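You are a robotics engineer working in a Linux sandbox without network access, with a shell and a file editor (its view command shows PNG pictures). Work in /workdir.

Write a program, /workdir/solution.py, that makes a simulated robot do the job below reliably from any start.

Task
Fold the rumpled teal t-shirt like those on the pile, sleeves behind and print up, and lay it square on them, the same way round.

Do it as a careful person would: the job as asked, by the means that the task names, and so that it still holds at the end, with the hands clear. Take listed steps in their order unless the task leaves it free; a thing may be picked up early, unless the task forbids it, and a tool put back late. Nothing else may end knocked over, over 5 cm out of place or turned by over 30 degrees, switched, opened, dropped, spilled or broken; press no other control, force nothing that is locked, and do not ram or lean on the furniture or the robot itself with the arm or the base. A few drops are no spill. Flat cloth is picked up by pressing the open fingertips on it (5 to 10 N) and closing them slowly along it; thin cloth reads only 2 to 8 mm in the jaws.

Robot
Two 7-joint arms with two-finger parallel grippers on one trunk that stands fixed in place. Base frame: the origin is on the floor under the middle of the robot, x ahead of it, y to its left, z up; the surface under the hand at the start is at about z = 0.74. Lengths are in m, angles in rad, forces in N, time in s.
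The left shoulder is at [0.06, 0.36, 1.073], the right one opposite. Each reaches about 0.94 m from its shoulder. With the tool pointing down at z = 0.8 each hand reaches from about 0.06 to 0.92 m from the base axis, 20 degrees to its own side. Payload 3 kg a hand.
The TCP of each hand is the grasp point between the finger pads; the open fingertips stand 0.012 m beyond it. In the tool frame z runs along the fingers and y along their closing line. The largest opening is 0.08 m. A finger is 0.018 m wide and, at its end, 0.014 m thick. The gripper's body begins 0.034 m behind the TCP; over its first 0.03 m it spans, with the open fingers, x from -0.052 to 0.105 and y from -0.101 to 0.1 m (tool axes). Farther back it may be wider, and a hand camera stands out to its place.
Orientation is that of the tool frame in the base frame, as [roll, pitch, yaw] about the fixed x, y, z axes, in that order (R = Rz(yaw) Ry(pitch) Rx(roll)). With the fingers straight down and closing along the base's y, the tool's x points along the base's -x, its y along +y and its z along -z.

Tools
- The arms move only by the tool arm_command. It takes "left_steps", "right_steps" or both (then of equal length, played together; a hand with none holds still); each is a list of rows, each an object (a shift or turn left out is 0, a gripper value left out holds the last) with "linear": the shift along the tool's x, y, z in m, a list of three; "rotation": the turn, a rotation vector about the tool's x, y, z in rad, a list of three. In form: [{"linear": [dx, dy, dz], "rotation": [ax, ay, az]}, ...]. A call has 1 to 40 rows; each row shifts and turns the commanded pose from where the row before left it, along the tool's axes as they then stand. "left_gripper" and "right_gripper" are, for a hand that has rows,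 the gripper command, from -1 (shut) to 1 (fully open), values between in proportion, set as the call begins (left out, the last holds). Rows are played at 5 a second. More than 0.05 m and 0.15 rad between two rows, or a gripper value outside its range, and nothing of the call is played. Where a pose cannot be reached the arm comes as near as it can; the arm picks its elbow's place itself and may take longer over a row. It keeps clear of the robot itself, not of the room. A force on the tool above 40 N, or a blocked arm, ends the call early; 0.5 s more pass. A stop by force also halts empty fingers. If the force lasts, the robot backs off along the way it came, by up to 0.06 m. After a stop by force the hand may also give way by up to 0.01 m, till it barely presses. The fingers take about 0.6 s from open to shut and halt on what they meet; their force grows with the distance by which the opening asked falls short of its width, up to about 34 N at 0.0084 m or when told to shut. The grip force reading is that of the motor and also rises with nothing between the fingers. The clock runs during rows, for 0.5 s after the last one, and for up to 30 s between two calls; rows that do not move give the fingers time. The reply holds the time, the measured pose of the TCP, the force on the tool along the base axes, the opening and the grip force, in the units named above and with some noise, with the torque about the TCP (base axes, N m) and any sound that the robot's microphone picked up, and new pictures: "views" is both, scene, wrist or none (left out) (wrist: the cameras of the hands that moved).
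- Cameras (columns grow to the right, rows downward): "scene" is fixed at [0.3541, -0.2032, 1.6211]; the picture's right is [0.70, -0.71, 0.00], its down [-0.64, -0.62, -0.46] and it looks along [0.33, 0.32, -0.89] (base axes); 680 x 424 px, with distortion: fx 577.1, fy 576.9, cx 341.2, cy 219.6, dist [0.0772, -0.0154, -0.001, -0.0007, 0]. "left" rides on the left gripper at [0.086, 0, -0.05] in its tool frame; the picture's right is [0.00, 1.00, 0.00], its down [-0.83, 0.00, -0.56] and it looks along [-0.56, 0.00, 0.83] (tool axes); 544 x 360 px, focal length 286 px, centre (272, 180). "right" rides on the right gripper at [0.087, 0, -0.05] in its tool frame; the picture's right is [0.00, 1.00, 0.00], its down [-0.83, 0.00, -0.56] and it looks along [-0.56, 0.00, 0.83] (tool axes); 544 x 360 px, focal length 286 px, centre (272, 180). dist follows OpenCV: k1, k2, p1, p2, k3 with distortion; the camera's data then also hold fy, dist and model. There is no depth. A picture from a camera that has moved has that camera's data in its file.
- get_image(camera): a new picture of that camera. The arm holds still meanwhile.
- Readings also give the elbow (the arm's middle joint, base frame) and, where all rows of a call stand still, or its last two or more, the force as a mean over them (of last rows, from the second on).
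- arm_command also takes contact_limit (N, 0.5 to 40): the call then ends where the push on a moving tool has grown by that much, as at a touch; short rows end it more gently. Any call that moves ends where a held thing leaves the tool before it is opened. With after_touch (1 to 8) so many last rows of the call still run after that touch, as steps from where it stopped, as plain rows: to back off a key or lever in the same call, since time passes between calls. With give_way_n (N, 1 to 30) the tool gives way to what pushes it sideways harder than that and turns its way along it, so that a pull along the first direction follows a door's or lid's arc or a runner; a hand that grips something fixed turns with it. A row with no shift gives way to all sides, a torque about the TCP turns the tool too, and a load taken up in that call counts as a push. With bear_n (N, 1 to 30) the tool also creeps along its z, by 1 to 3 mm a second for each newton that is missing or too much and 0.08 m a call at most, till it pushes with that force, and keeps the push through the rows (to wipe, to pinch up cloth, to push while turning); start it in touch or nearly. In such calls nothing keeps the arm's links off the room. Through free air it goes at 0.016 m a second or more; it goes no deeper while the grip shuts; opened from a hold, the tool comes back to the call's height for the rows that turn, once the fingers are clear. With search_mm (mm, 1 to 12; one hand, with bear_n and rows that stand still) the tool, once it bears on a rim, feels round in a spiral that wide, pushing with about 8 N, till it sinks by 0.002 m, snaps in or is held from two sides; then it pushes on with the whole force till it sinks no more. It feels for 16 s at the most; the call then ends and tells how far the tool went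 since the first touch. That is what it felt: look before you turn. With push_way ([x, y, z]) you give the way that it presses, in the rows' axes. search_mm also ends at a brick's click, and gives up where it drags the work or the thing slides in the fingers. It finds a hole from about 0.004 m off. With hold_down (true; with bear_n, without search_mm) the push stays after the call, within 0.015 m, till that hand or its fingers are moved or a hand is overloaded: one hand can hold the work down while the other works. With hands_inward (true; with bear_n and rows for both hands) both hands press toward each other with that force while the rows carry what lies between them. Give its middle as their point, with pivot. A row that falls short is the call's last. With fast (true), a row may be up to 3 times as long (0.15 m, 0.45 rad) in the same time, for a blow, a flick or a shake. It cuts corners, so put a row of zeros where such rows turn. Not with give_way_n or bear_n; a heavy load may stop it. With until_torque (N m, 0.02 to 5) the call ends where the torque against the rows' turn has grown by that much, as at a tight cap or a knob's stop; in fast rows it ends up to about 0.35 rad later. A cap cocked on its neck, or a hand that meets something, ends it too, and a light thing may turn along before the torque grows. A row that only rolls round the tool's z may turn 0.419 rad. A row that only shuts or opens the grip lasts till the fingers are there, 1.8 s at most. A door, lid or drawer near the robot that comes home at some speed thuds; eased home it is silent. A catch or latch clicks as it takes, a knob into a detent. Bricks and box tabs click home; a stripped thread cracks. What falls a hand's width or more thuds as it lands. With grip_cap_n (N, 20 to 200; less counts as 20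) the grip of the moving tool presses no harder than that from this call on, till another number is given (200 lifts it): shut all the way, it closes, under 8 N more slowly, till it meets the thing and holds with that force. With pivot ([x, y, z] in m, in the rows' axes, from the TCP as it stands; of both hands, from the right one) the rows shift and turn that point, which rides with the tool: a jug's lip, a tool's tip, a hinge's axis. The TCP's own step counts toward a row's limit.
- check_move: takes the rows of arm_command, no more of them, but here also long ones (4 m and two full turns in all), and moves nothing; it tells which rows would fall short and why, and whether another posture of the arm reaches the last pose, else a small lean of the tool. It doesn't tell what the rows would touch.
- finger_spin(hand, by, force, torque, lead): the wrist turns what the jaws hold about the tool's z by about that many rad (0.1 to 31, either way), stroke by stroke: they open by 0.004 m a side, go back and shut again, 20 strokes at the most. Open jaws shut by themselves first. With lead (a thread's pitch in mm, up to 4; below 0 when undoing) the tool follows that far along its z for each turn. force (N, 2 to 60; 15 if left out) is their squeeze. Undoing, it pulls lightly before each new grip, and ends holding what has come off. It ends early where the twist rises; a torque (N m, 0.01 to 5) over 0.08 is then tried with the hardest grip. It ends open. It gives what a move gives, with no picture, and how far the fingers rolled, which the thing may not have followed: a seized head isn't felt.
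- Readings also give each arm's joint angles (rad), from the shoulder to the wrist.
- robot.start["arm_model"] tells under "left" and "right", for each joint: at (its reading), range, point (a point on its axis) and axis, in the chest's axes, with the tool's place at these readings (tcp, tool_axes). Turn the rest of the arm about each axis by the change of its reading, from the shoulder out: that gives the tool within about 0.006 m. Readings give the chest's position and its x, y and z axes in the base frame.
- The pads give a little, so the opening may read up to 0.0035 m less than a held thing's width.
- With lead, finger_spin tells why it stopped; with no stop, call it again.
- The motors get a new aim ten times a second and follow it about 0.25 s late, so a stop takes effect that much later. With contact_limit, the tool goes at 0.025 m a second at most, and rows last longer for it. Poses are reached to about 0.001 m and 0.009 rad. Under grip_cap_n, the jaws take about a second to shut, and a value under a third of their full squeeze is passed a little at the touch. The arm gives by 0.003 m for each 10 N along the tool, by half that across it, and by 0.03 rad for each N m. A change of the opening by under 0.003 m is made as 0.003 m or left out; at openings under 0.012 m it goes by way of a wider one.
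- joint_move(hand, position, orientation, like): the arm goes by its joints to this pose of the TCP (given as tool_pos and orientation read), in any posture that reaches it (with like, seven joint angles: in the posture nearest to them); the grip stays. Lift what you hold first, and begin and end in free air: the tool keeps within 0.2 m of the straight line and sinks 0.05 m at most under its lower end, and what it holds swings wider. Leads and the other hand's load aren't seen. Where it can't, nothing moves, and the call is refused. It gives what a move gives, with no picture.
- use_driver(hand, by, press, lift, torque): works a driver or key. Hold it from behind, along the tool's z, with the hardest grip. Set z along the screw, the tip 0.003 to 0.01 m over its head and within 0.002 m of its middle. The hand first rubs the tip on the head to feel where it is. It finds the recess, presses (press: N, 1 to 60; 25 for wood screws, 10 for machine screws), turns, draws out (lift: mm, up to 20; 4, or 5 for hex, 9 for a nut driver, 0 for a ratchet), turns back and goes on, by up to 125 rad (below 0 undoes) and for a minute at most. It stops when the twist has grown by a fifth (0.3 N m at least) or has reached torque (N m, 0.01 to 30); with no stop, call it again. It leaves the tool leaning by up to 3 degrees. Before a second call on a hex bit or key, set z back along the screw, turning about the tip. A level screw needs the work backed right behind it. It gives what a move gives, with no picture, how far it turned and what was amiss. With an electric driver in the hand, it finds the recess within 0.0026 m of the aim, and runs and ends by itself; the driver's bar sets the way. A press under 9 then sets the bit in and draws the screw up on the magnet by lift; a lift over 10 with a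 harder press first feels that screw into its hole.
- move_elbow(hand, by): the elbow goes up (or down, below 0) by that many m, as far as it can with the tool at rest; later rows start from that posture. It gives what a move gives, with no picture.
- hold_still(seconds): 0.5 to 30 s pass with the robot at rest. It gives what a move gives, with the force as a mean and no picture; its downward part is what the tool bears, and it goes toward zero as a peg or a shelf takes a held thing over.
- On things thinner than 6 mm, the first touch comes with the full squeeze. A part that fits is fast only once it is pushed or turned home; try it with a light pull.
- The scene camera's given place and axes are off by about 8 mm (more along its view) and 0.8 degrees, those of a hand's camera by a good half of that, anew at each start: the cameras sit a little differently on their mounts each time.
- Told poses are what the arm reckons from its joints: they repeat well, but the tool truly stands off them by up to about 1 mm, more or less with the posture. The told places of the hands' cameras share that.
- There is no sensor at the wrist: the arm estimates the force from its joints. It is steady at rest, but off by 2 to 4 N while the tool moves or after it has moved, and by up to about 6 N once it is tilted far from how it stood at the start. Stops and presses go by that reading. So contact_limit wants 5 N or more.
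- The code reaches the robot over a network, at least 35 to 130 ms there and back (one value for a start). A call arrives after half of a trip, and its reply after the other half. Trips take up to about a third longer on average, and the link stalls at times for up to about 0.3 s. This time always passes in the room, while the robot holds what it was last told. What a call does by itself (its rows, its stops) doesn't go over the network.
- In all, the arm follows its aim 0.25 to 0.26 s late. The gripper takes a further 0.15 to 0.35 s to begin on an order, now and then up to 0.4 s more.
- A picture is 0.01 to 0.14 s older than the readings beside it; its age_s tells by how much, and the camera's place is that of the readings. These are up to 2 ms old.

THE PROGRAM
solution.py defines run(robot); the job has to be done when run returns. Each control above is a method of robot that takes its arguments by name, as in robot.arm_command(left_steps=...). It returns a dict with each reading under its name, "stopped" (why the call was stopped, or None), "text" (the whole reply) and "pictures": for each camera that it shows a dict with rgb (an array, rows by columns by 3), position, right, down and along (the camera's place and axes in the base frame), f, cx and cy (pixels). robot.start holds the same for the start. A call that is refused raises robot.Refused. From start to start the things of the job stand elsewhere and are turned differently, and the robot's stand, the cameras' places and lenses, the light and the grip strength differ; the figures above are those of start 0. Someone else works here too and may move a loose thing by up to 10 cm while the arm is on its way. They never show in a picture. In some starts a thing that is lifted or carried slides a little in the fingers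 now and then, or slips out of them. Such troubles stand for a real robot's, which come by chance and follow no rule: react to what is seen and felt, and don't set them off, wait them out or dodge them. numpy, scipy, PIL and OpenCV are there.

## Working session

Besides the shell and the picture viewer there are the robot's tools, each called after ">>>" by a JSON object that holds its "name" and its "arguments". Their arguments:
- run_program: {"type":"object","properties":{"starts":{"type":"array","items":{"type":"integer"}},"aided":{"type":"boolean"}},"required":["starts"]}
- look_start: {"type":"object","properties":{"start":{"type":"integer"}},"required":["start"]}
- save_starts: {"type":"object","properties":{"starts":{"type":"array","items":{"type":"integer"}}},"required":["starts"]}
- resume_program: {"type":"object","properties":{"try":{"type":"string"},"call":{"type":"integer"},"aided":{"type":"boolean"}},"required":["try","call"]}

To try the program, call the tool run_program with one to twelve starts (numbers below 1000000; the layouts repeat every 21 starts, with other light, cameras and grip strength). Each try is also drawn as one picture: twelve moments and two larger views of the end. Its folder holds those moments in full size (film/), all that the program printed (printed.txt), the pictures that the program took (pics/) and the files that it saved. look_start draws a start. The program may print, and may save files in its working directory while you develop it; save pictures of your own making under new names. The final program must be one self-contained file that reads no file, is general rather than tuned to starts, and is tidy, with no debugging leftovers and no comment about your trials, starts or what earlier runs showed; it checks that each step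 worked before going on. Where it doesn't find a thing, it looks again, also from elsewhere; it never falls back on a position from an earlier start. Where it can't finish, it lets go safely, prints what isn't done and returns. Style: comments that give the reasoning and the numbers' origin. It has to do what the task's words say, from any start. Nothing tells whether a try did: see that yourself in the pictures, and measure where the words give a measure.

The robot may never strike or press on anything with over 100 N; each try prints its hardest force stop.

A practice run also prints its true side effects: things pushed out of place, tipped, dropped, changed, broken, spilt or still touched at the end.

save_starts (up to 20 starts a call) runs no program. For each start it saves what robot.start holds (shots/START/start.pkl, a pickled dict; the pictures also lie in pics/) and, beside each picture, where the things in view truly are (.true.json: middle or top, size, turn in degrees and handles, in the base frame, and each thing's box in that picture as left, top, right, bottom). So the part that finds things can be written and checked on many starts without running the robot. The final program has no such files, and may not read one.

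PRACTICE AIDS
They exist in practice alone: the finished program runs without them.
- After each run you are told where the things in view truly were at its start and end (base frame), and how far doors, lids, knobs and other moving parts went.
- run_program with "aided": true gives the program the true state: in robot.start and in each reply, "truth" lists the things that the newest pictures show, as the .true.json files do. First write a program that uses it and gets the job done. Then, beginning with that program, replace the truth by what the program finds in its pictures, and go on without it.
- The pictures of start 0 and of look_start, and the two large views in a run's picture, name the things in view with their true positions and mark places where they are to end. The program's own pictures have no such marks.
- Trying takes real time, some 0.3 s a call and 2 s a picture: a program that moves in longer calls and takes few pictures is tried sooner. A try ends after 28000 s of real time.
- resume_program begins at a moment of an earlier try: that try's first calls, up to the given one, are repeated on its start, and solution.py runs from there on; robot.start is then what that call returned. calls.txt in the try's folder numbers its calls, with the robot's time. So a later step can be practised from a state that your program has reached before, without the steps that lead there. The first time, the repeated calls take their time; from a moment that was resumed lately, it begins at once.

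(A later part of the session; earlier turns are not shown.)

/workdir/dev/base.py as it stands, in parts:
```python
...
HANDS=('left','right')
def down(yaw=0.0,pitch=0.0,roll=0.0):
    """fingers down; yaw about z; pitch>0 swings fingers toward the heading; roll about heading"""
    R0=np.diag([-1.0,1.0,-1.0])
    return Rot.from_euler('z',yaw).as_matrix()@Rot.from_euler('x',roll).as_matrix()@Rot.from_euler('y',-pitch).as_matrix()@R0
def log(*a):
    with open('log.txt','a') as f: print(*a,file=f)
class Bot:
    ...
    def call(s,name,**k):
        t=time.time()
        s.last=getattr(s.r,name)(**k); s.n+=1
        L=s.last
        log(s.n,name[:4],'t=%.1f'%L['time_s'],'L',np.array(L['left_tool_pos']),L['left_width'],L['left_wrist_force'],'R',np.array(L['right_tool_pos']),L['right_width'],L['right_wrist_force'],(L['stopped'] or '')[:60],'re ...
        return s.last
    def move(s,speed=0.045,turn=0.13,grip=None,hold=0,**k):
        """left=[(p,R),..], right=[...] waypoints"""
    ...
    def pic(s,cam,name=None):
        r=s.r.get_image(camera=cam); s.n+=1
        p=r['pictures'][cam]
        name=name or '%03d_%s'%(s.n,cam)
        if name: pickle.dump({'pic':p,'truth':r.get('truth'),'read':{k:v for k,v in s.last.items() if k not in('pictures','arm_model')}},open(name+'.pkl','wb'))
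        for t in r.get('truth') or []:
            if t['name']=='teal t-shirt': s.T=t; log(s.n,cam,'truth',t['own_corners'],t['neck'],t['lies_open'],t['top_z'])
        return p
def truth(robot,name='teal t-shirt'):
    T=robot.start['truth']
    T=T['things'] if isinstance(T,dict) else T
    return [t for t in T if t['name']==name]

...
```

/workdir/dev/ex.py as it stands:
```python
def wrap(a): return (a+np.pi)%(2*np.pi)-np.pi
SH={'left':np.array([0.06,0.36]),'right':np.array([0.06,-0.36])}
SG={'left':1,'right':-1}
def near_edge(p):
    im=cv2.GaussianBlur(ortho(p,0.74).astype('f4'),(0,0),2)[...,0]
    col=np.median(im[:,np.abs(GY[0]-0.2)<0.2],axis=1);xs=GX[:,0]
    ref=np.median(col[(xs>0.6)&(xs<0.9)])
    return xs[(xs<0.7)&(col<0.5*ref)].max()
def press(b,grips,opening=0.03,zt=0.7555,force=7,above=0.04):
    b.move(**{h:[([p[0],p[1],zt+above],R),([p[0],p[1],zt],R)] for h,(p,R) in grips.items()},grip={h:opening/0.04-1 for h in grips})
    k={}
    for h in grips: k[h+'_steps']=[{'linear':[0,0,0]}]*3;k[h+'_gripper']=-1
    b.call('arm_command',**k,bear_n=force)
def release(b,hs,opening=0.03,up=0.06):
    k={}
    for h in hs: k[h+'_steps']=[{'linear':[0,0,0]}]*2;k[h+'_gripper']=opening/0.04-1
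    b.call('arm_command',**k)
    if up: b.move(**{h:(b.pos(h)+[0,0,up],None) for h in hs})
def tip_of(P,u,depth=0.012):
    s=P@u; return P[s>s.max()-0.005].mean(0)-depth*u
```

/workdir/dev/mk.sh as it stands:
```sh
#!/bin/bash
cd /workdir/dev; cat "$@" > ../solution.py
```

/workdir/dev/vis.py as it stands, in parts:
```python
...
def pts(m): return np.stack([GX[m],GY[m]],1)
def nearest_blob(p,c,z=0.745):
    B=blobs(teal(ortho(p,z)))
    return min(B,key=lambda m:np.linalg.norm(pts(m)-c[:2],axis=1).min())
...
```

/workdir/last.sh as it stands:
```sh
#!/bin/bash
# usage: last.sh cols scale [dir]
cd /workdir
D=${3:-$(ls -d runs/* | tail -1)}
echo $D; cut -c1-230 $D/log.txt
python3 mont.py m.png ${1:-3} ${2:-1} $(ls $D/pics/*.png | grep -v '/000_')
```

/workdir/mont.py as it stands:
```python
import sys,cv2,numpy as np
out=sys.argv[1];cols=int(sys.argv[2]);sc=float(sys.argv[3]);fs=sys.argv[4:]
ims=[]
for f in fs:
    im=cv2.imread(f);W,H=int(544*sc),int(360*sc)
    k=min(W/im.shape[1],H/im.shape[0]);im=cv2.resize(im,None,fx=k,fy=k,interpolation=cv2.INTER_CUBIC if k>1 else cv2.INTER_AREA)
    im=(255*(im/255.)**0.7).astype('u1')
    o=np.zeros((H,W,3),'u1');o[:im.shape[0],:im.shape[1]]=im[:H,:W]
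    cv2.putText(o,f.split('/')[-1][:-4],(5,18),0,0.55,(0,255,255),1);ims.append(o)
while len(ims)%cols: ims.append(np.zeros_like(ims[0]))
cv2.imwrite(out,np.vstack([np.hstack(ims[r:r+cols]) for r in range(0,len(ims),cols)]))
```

View /workdir/m.png

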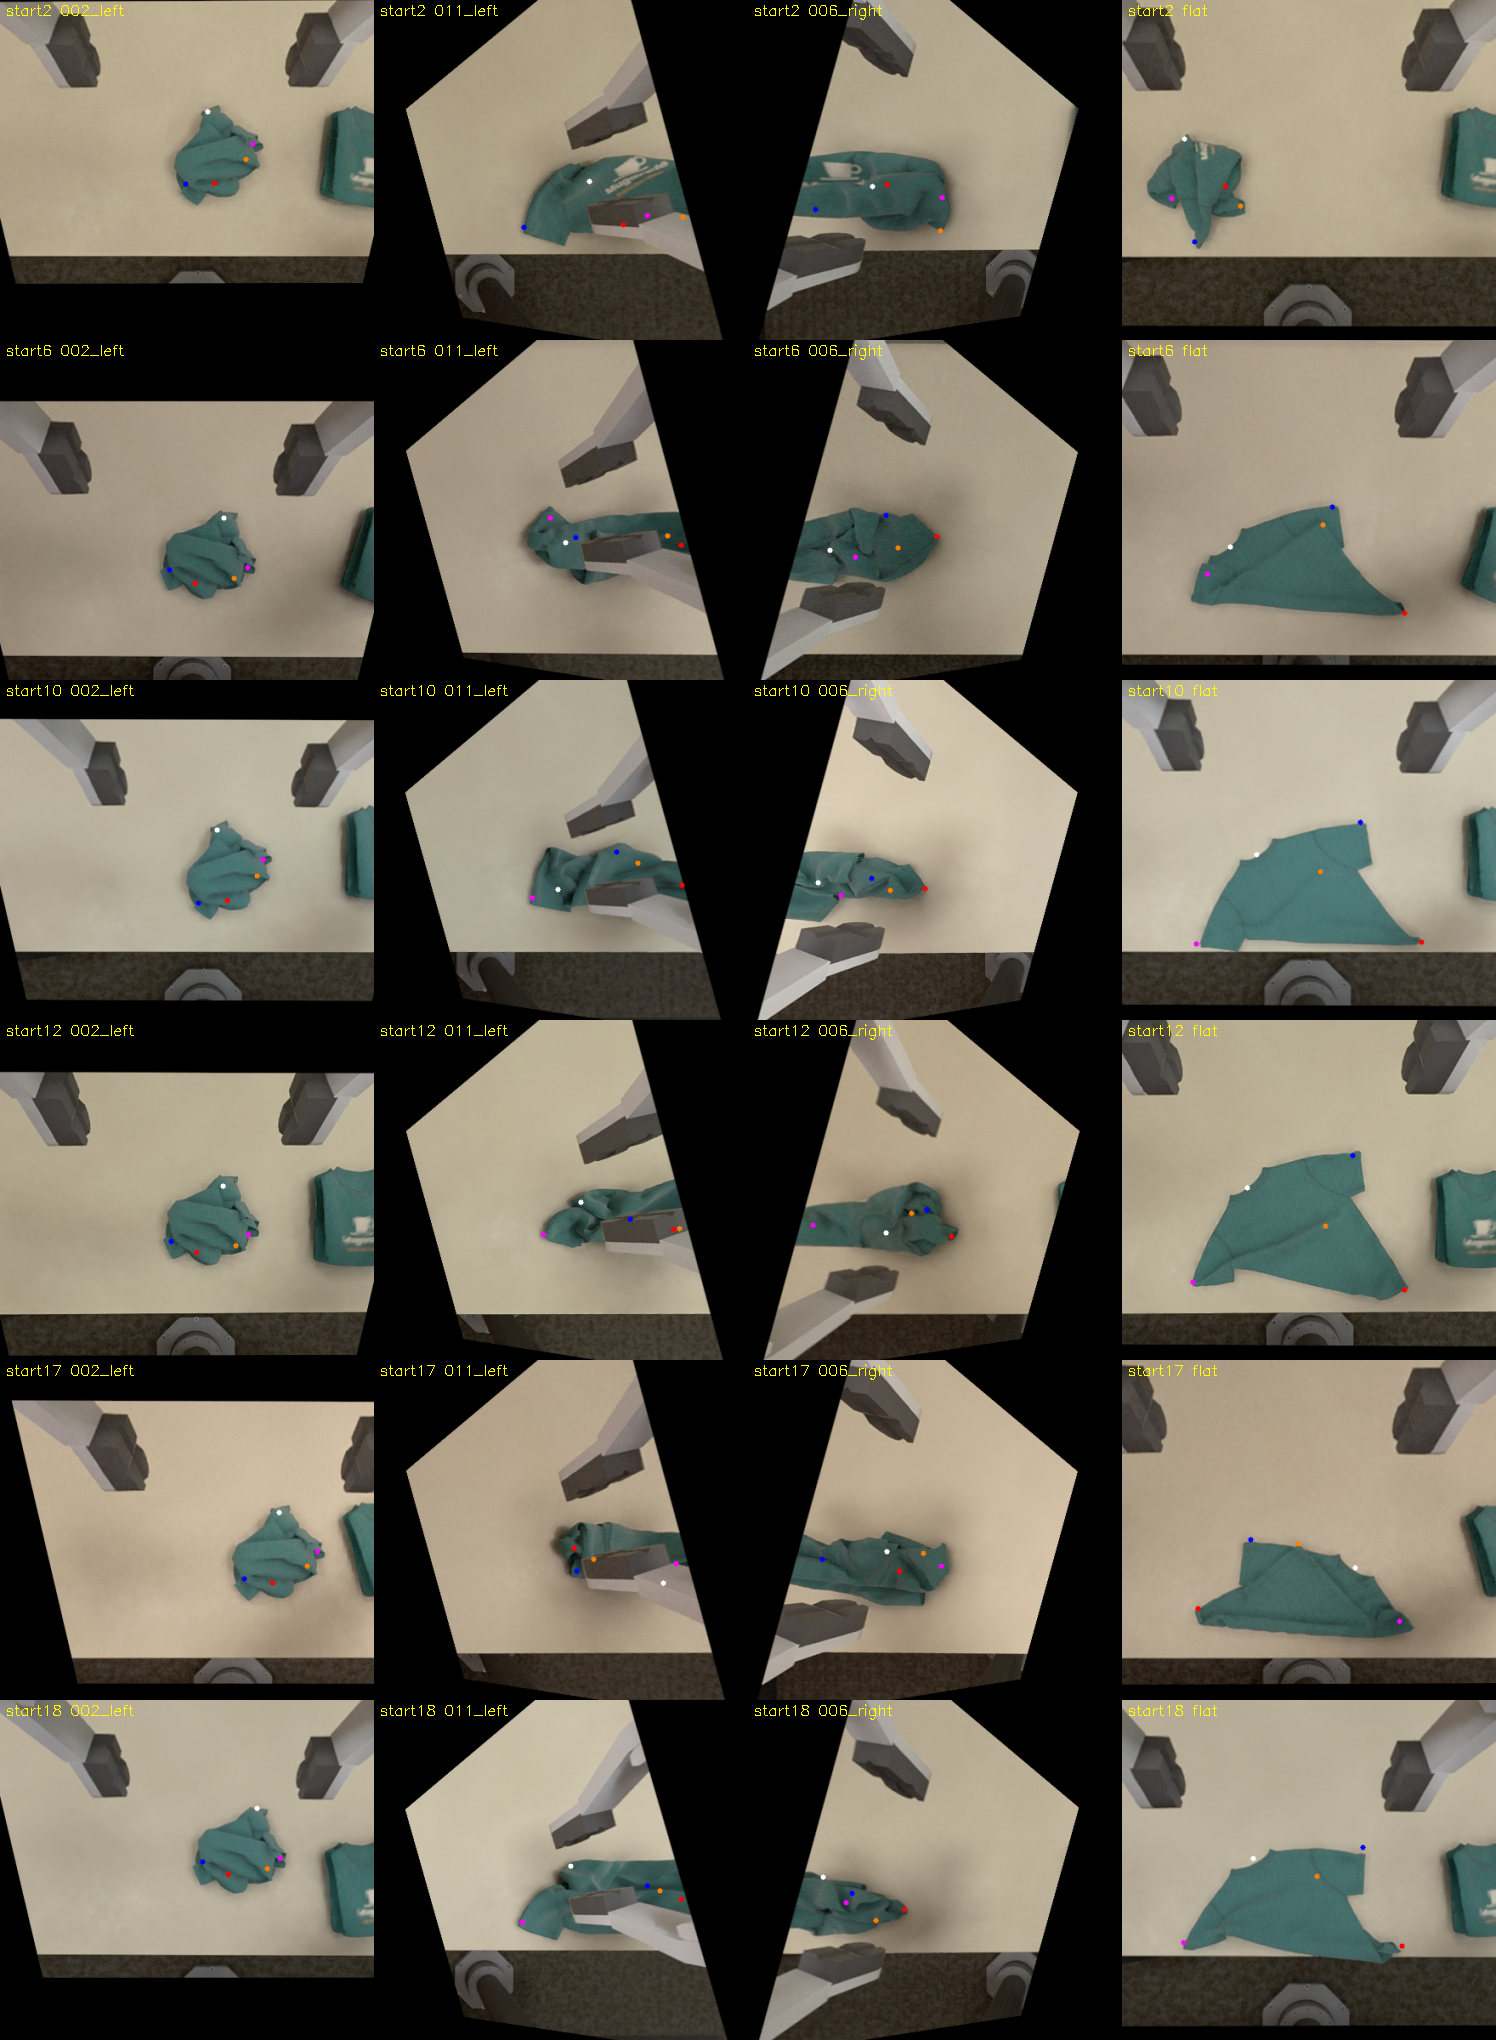

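```bash
cd /workdir/dev; tail -2 ../runs/007_start12/calls.txt; cat >> ex.py <<'E'
def nip(b,grips,opening=0.03,zt=0.7535,above=0.04):
    b.move(**{h:[([p[0],p[1],zt+above],R),([p[0],p[1],zt],R)] for h,(p,R) in grips.items()},grip={h:opening/0.04-1 for h in grips})
    k={}
    for h in grips: k[h+'_steps']=[{'linear':[0,0,0]}];k[h+'_gripper']=-1
    b.call('arm_command',**k)
def overview(b,name,x=0.56,y=0.1,z=1.22,h='left'):
    if h=='left': b.move(left=([x,y,z],down(0,-0.45)),right=([0.45,-0.40,1.05],down(0,0)),grip={'left':1,'right':1})
    else: b.move(right=([x,y,z],down(0,-0.45)),left=([0.45,0.45,1.05],down(0,0)),grip={'left':1,'right':1})
    b.pic(h,name)
    return [np.array(q[:2]) for q in b.T['own_corners']]+[np.array(b.T['neck'][:2])]
def unit(v): return np.array(v)/np.linalg.norm(v)
E
cat > e5.py <<'E'
def run(robot):
    b=Bot(robot)
    b.pic('left')
    K=[np.array(q[:2]) for q in b.T['own_corners']];c=np.array(b.T['centre'][:2])
    B,D=K[0],K[3]
    gB=B+0.018*unit(c-B);gD=D+0.018*unit(c-D)
    nip(b,{'left':(gD,down(-0.3,0.1)),'right':(gB,down(1.2,0))})
    RL=down(-1.2,0.2);RR=down(1.2,0.2);yc=0.05;d=0.31
    path=[(0.6,1.1),(0.7,1.24),(0.74,1.15),(0.5,0.85),(0.39,0.775)]
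    b.move(left=[([gD[0],gD[1]+0.03,0.9],None)]+[([x,yc+d/2+0.005,z],RL) for x,z in path],right=[([gB[0]+0.05,gB[1]-0.03,0.9],None)]+[([x,yc-d/2-0.035,z],RR) for x,z in path][:0]+[([x,yc-d/2,z],RR) for x,z in path])
    release(b,HANDS,up=0.05)
    K=overview(b,'flat1',0.6,0.1)
E
./mk.sh base.py vis.py ex.py e5.py
```

```text
20 57.9 s arm_command
21 58.0 s get_image
```

>>> {"name": "resume_program", "arguments": {"try": "runs/007_start12", "call": 21, "aided": true}}

```text
start 12: the program ran to its end; ended at 81 s after 8 calls; force stops 1, the hardest at 40 N; side effects: none; picture: runs/008_start12/film.png
truly, at the start (base frame, m): teal t-shirt middle [0.543, 0.0, 0.768], its own corners (two of the hem, then the upper outer ends) [[0.483, 0.026, 0.742], [0.499, -0.064, 0.742], [0.526, -0.095, 0.741], [0.51, 0.087, 0.741]], the middle of its top edge [0.639, -0.034, 0.742], 20% lying open; folded teal t-shirt middle [0.552, -0.331, 0.771], turned -90.0 degrees; folded teal t-shirt middle [0.562, -0.327, 0.75], turned -92.0 degrees
truly, at the end (base frame, m): teal t-shirt middle [0.541, 0.083, 0.747], its own corners (two of the hem, then the upper outer ends) [[0.374, -0.117, 0.75], [0.645, -0.12, 0.742], [0.717, 0.103, 0.741], [0.399, 0.179, 0.767]], the middle of its top edge [0.59, 0.263, 0.742], 79% lying open; folded teal t-shirt middle [0.552, -0.331, 0.771], turned -90.0 degrees; folded teal t-shirt middle [0.562, -0.327, 0.75], turned -92.0 degrees
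```

```bash
cd /workdir; ./last.sh 2 1.5
```

```text
runs/008_start12
1 left truth [[0.395, -0.176, 0.742], [0.546, 0.011, 0.742], [0.413, 0.322, 0.741], [0.712, -0.052, 0.748]] [0.635, 0.195, 0.742] 0.72 0.768
2 arm_ t=61.6 L [ 0.697 -0.04   0.756] 0.0298 [-0.4, 1.5, 2.1] R [ 0.4   -0.157  0.756] 0.0302 [-1.2, 1.9, 1.8] stopped in row 13 (left hand): the force on the tool passed  real 9.0
3 arm_ t=67.9 L [ 0.697 -0.039  0.757] 0.0026 [-0.4, 2.0, 2.2] R [ 0.401 -0.159  0.756] 0.0031 [-2.0, 2.7, 3.4]  real 38.9
4 arm_ t=74.8 L [0.389 0.21  0.773] 0.0026 [-0.1, 0.8, 2.8] R [ 0.389 -0.105  0.774] 0.0031 [1.5, 0.5, 2.3]  real 95.1
5 arm_ t=76.2 L [0.389 0.21  0.773] 0.0295 [-0.4, 1.6, 2.7] R [ 0.389 -0.105  0.774] 0.0302 [1.4, 0.0, 2.4]  real 17.2
6 arm_ t=77.1 L [0.39  0.21  0.824] 0.0295 [0.7, -0.1, 0.6] R [ 0.39  -0.105  0.825] 0.0302 [-0.6, -1.4, 0.1]  real 8.7
7 arm_ t=80.5 L [0.599 0.101 1.221] 0.0799 [2.2, 2.3, 0.5] R [ 0.449 -0.401  1.049] 0.0794 [-1.4, 1.6, 1.0]  real 6.6
8 left truth [[0.374, -0.117, 0.75], [0.645, -0.12, 0.742], [0.717, 0.103, 0.741], [0.399, 0.179, 0.767]] [0.59, 0.263, 0.742] 0.79 0.782
```

View /workdir/m.png

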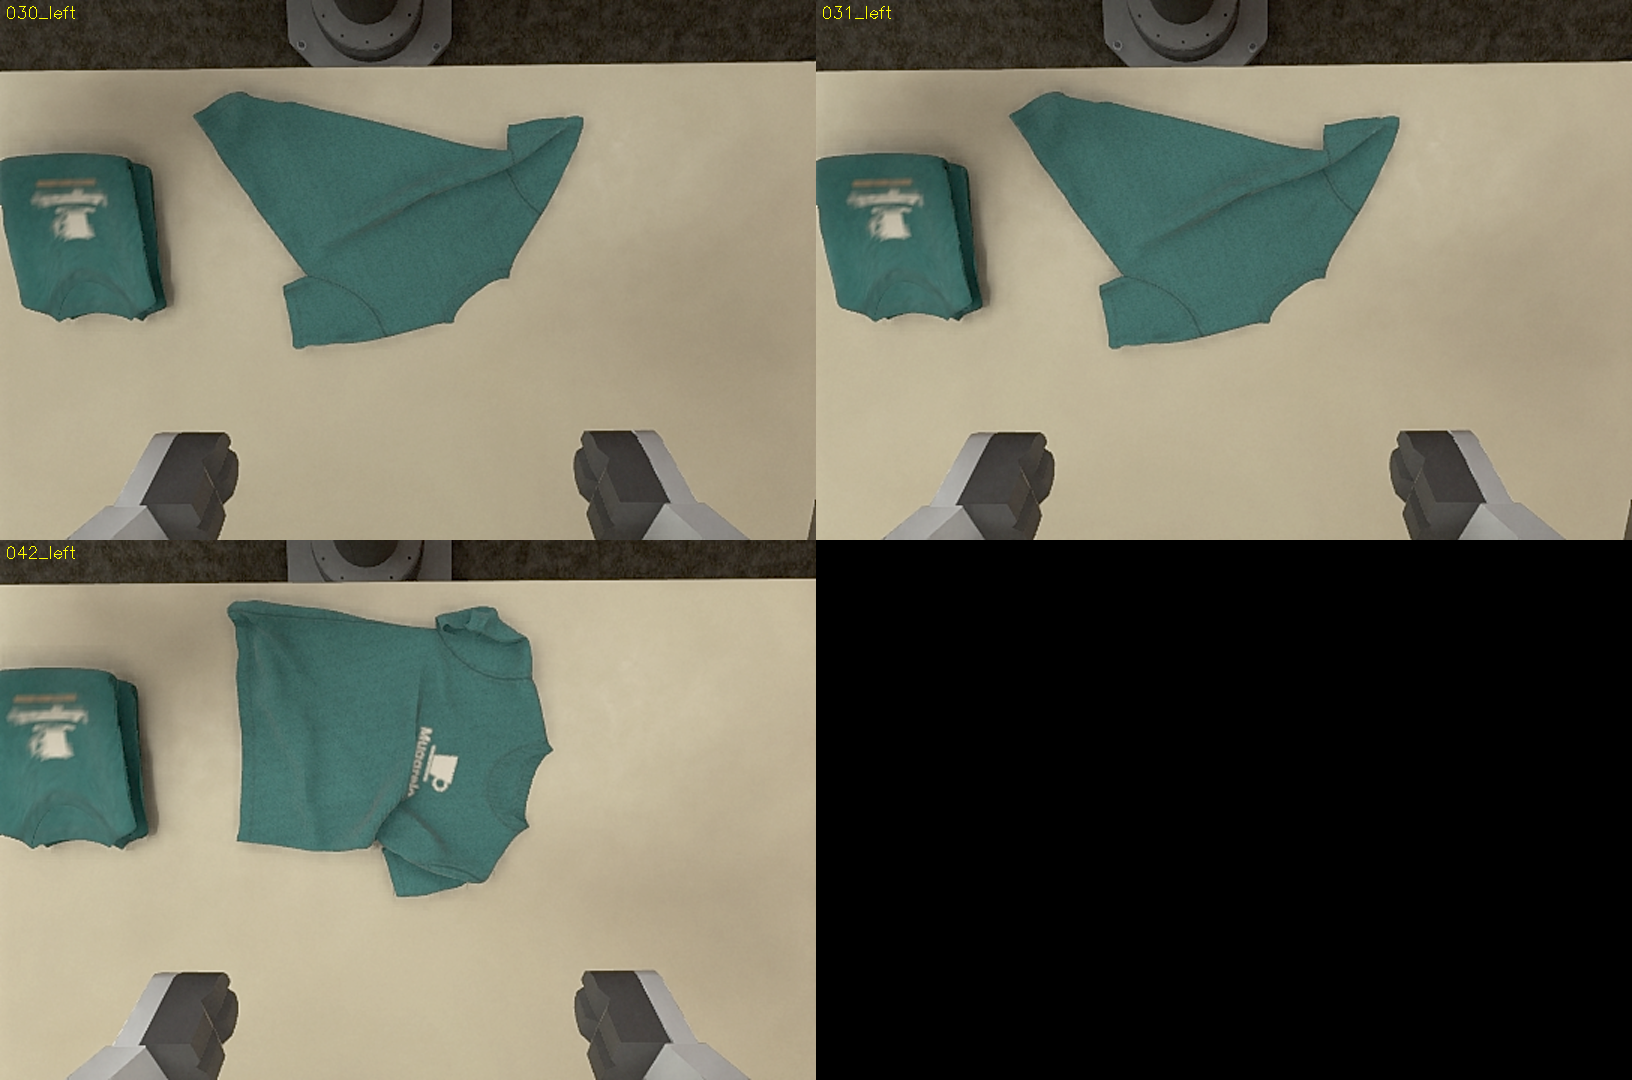

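```bash
cd /workdir/dev; cat > e6.py <<'E'
def run(robot):
    b=Bot(robot)
    T=truth(robot)[0]
    c=np.array(T['centre']);nk=np.array(T['neck'])
    a=np.arctan2(*(nk-c)[1::-1])-np.arctan2(-0.007,0.101)
    v={665:0,576:1,543:2,517:3,570:4,679:5}[int(round(c[0]*1000))]
    ang=np.radians(-15)+a
    u=np.array([np.cos(ang),np.sin(ang)])
    b.move(left=([c[0]-0.02,c[1]+0.0,1.0],down(0,-0.35)),right=([0.45,-0.42,1.1],down(0,0)))
    pic=b.pic('left')
    g=tip_of(pts(nearest_blob(pic,c)),u,0.015)
    R=down(ang,0.25 if v==5 else 0)
    b.move(left=[([g[0],g[1],z],R) for z in (0.80,0.775,0.763,0.757,0.754)],grip={'left':-0.25})
    log(b.last['left_finger_force'])
    Z={'linear':[0,0,0]};tiny=[{'linear':[0.0002,0,0]},{'linear':[-0.0002,0,0]}]
    if v==0: b.call('arm_command',left_steps=tiny*2,left_gripper=-1)
    if v==1: b.call('arm_command',left_steps=[Z]*4,left_gripper=-1)
    if v==2: b.call('arm_command',left_steps=[Z],left_gripper=-1,grip_cap_n=100)
    if v==3:
        b.call('arm_command',left_steps=tiny,left_gripper=-0.65)
        b.call('arm_command',left_steps=tiny,left_gripper=-1)
    if v==4: b.call('arm_command',left_steps=[Z],left_gripper=-0.98)
    if v==5: b.call('arm_command',left_steps=tiny*2+[{'linear':[0,0,-0.01]}]*2,left_gripper=-1)
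    log(b.last['left_finger_force'],[l for l in b.last['text'].split('\n') if not l.startswith(('left_','right_','chest','time'))])
    b.pic('left')
    b.move(left=([g[0],g[1],0.9],R))
    log(b.last['left_finger_force'])
    b.pic('left')
E
./mk.sh base.py vis.py ex.py e6.py
```

```text
(no output)
```

>>> {"name": "run_program", "arguments": {"starts": [2,10,12,6,17,18], "aided": true}}

```text
start 2: the program ran to its end; ended at 13 s after 7 calls; force stops 0; side effects: crew tee is still touched; picture: runs/009_start2/film.png
truly, at the start (base frame, m): teal t-shirt middle [0.665, -0.011, 0.768], its own corners (two of the hem, then the upper outer ends) [[0.6, -0.014, 0.742], [0.655, -0.088, 0.742], [0.692, -0.104, 0.741], [0.597, 0.053, 0.741]], the middle of its top edge [0.767, 0.001, 0.742], 20% lying open; folded teal t-shirt middle [0.662, -0.359, 0.771], turned -98.0 degrees; folded teal t-shirt middle [0.672, -0.363, 0.75], turned -101.0 degrees
truly, at the end (base frame, m): teal t-shirt middle [0.686, -0.015, 0.796], its own corners (two of the hem, then the upper outer ends) [[0.648, -0.007, 0.741], [0.682, -0.092, 0.745], [0.72, -0.085, 0.742], [0.674, 0.053, 0.741]], the middle of its top edge [0.767, -0.013, 0.881], 16% lying open; folded teal t-shirt middle [0.662, -0.359, 0.771], turned -98.0 degrees; folded teal t-shirt middle [0.672, -0.363, 0.75], turned -101.0 degrees

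start 10: the program ran to its end; ended at 13 s after 7 calls; force stops 0; side effects: crew tee is still touched; picture: runs/009_start10/film.png
truly, at the start (base frame, m): teal t-shirt middle [0.576, -0.038, 0.768], its own corners (two of the hem, then the upper outer ends) [[0.511, -0.044, 0.742], [0.57, -0.115, 0.742], [0.608, -0.129, 0.741], [0.505, 0.023, 0.741]], the middle of its top edge [0.677, -0.02, 0.742], 21% lying open; folded teal t-shirt middle [0.618, -0.418, 0.771], turned -90.0 degrees; folded teal t-shirt middle [0.628, -0.415, 0.75], turned -92.0 degrees
truly, at the end (base frame, m): teal t-shirt middle [0.589, -0.043, 0.784], its own corners (two of the hem, then the upper outer ends) [[0.523, -0.041, 0.742], [0.568, -0.121, 0.742], [0.628, -0.106, 0.741], [0.519, 0.026, 0.741]], the middle of its top edge [0.699, -0.021, 0.817], 22% lying open; folded teal t-shirt middle [0.618, -0.418, 0.771], turned -90.0 degrees; folded teal t-shirt middle [0.628, -0.415, 0.75], turned -92.0 degrees

start 12: the program ran to its end; ended at 13 s after 7 calls; force stops 0; side effects: crew tee is still touched; picture: runs/009_start12/film.png
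truly, at the start (base frame, m): teal t-shirt middle [0.543, 0.0, 0.768], its own corners (two of the hem, then the upper outer ends) [[0.483, 0.026, 0.742], [0.499, -0.064, 0.742], [0.526, -0.095, 0.741], [0.51, 0.087, 0.741]], the middle of its top edge [0.639, -0.034, 0.742], 20% lying open; folded teal t-shirt middle [0.552, -0.331, 0.771], turned -90.0 degrees; folded teal t-shirt middle [0.562, -0.327, 0.75], turned -92.0 degrees
truly, at the end (base frame, m): teal t-shirt middle [0.568, -0.017, 0.794], its own corners (two of the hem, then the upper outer ends) [[0.522, 0.015, 0.742], [0.506, -0.078, 0.742], [0.583, -0.092, 0.746], [0.559, 0.07, 0.741]], the middle of its top edge [0.663, -0.038, 0.861], 20% lying open; folded teal t-shirt middle [0.552, -0.331, 0.771], turned -90.0 degrees; folded teal t-shirt middle [0.562, -0.327, 0.75], turned -92.0 degrees

start 6: the program ran to its end; ended at 11 s after 8 calls; force stops 0; side effects: crew tee is still touched; picture: runs/009_start6/film.png
truly, at the start (base frame, m): teal t-shirt middle [0.517, 0.002, 0.768], its own corners (two of the hem, then the upper outer ends) [[0.458, 0.031, 0.742], [0.47, -0.06, 0.742], [0.495, -0.092, 0.741], [0.489, 0.091, 0.741]], the middle of its top edge [0.611, -0.037, 0.742], 21% lying open; folded teal t-shirt middle [0.516, -0.425, 0.771], turned -108.0 degrees; folded teal t-shirt middle [0.525, -0.424, 0.75], turned -110.0 degrees
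truly, at the end (base frame, m): teal t-shirt middle [0.534, -0.009, 0.797], its own corners (two of the hem, then the upper outer ends) [[0.512, 0.012, 0.741], [0.497, -0.079, 0.756], [0.525, -0.082, 0.753], [0.566, 0.046, 0.741]], the middle of its top edge [0.605, -0.05, 0.882], 17% lying open; folded teal t-shirt middle [0.516, -0.425, 0.771], turned -108.0 degrees; folded teal t-shirt middle [0.525, -0.424, 0.75], turned -110.0 degrees

start 17: the program ran to its end; ended at 7 s after 7 calls; force stops 0; side effects: none; picture: runs/009_start17/film.png
truly, at the start (base frame, m): teal t-shirt middle [0.57, -0.16, 0.768], its own corners (two of the hem, then the upper outer ends) [[0.505, -0.151, 0.742], [0.545, -0.233, 0.742], [0.579, -0.256, 0.741], [0.515, -0.084, 0.741]], the middle of its top edge [0.672, -0.167, 0.742], 21% lying open; folded teal t-shirt middle [0.595, -0.428, 0.771], turned -74.0 degrees; folded teal t-shirt middle [0.605, -0.416, 0.75], turned -77.0 degrees
truly, at the end (base frame, m): teal t-shirt middle [0.57, -0.16, 0.768], its own corners (two of the hem, then the upper outer ends) [[0.505, -0.151, 0.742], [0.545, -0.233, 0.742], [0.579, -0.256, 0.741], [0.515, -0.084, 0.741]], the middle of its top edge [0.672, -0.167, 0.742], 21% lying open; folded teal t-shirt middle [0.595, -0.428, 0.771], turned -74.0 degrees; folded teal t-shirt middle [0.605, -0.416, 0.75], turned -77.0 degrees

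start 18: the program ran to its end; ended at 9 s after 7 calls; force stops 0; side effects: none; picture: runs/009_start18/film.png
truly, at the start (base frame, m): teal t-shirt middle [0.679, -0.076, 0.768], its own corners (two of the hem, then the upper outer ends) [[0.62, -0.047, 0.742], [0.633, -0.138, 0.742], [0.658, -0.17, 0.741], [0.65, 0.013, 0.741]], the middle of its top edge [0.774, -0.114, 0.742], 20% lying open; folded teal t-shirt middle [0.598, -0.38, 0.771], turned -84.0 degrees; folded teal t-shirt middle [0.61, -0.371, 0.75], turned -86.0 degrees
truly, at the end (base frame, m): teal t-shirt middle [0.679, -0.076, 0.768], its own corners (two of the hem, then the upper outer ends) [[0.62, -0.047, 0.742], [0.633, -0.138, 0.742], [0.658, -0.17, 0.741], [0.65, 0.013, 0.741]], the middle of its top edge [0.774, -0.114, 0.742], 20% lying open; folded teal t-shirt middle [0.598, -0.38, 0.771], turned -84.0 degrees; folded teal t-shirt middle [0.61, -0.371, 0.75], turned -86.0 degrees
```

```bash
cd /workdir; for s in 2 10 12 6 17 18; do echo $s; tail -n +3 runs/009_start$s/log.txt | grep -v truth| sed 's/ R \[.*\] / /' | cut -c1-250; done
```

```text
2
3 arm_ t=4.6 L [ 0.767 -0.013  0.757] 0.0303 [-0.2, 1.1, 2.2]  real 30.0
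0.1
4 arm_ t=10.8 L [ 0.766 -0.013  0.757] 0.0068 [1.2, 0.9, 3.2]  real 57.1
9.4 ["left joints allow a turn about the tool's z of: [4.189, -1.745]"]
6 arm_ t=12.6 L [ 0.764 -0.014  0.897] 0.0065 [0.4, -1.3, -0.6]  real 19.3
9.4
10
3 arm_ t=4.6 L [ 0.679 -0.041  0.757] 0.0296 [-1.1, 1.2, 5.7]  real 30.7
0.0
4 arm_ t=10.8 L [ 0.68  -0.041  0.757] 0.0024 [2.0, 1.5, 5.6]  real 56.3
7.1 ["left joints allow a turn about the tool's z of: [4.538, -1.745]"]
6 arm_ t=12.4 L [ 0.677 -0.039  0.896] 0.002 [0.6, 1.4, 0.6]  real 15.1
6.2
12
3 arm_ t=6.3 L [ 0.645 -0.055  0.755] 0.0295 [0.7, 2.6, 1.7]  real 32.0
0.1
4 arm_ t=11.8 L [ 0.645 -0.055  0.755] 0.0029 [0.4, 2.8, 2.7]  real 41.8
11.1 ["left joints allow a turn about the tool's z of: [4.189, -2.269]"]
6 arm_ t=13.3 L [ 0.645 -0.053  0.899] 0.0029 [-0.5, 2.7, 1.3]  real 13.5
11.3
6
3 arm_ t=5.2 L [ 0.608 -0.051  0.756] 0.0301 [0.0, 1.3, 2.0]  real 29.4
0.1
4 arm_ t=6.8 L [ 0.608 -0.051  0.756] 0.0129 [1.7, -2.1, 3.3]  real 16.0
5 arm_ t=8.6 L [ 0.608 -0.051  0.756] 0.0048 [1.5, -0.1, 3.6]  real 16.8
31.9 ["left joints allow a turn about the tool's z of: [4.189, -2.443]"]
7 arm_ t=10.9 L [ 0.607 -0.052  0.897] 0.0046 [0.4, -1.4, -1.1]  real 22.1
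31.7
17
3 arm_ t=4.5 L [ 0.658 -0.174  0.818] 0.0296 [-0.2, 1.0, -1.3]  real 2.8
0.0
4 arm_ t=5.7 L [ 0.658 -0.174  0.817] 0.0 [-0.1, 0.9, -0.7]  real 1.2
25.8 ["left joints allow a turn about the tool's z of: [4.189, -1.571]"]
6 arm_ t=7.0 L [ 0.663 -0.174  0.88 ] 0.0 [-0.6, 1.4, -1.2]  real 2.1
25.7
18
3 arm_ t=5.2 L [ 0.758 -0.124  0.8  ] 0.0296 [0.8, -0.5, -0.3]  real 19.3
0.0
4 arm_ t=7.5 L [ 0.755 -0.121  0.819] 0.0 [0.2, -0.9, -0.6]  real 23.1
26.7 ["left joints allow a turn about the tool's z of: [3.84, -2.094]"]
6 arm_ t=9.1 L [ 0.76  -0.125  0.9  ] 0.0 [2.2, -0.8, -0.9]  real 1.4
26.6
```

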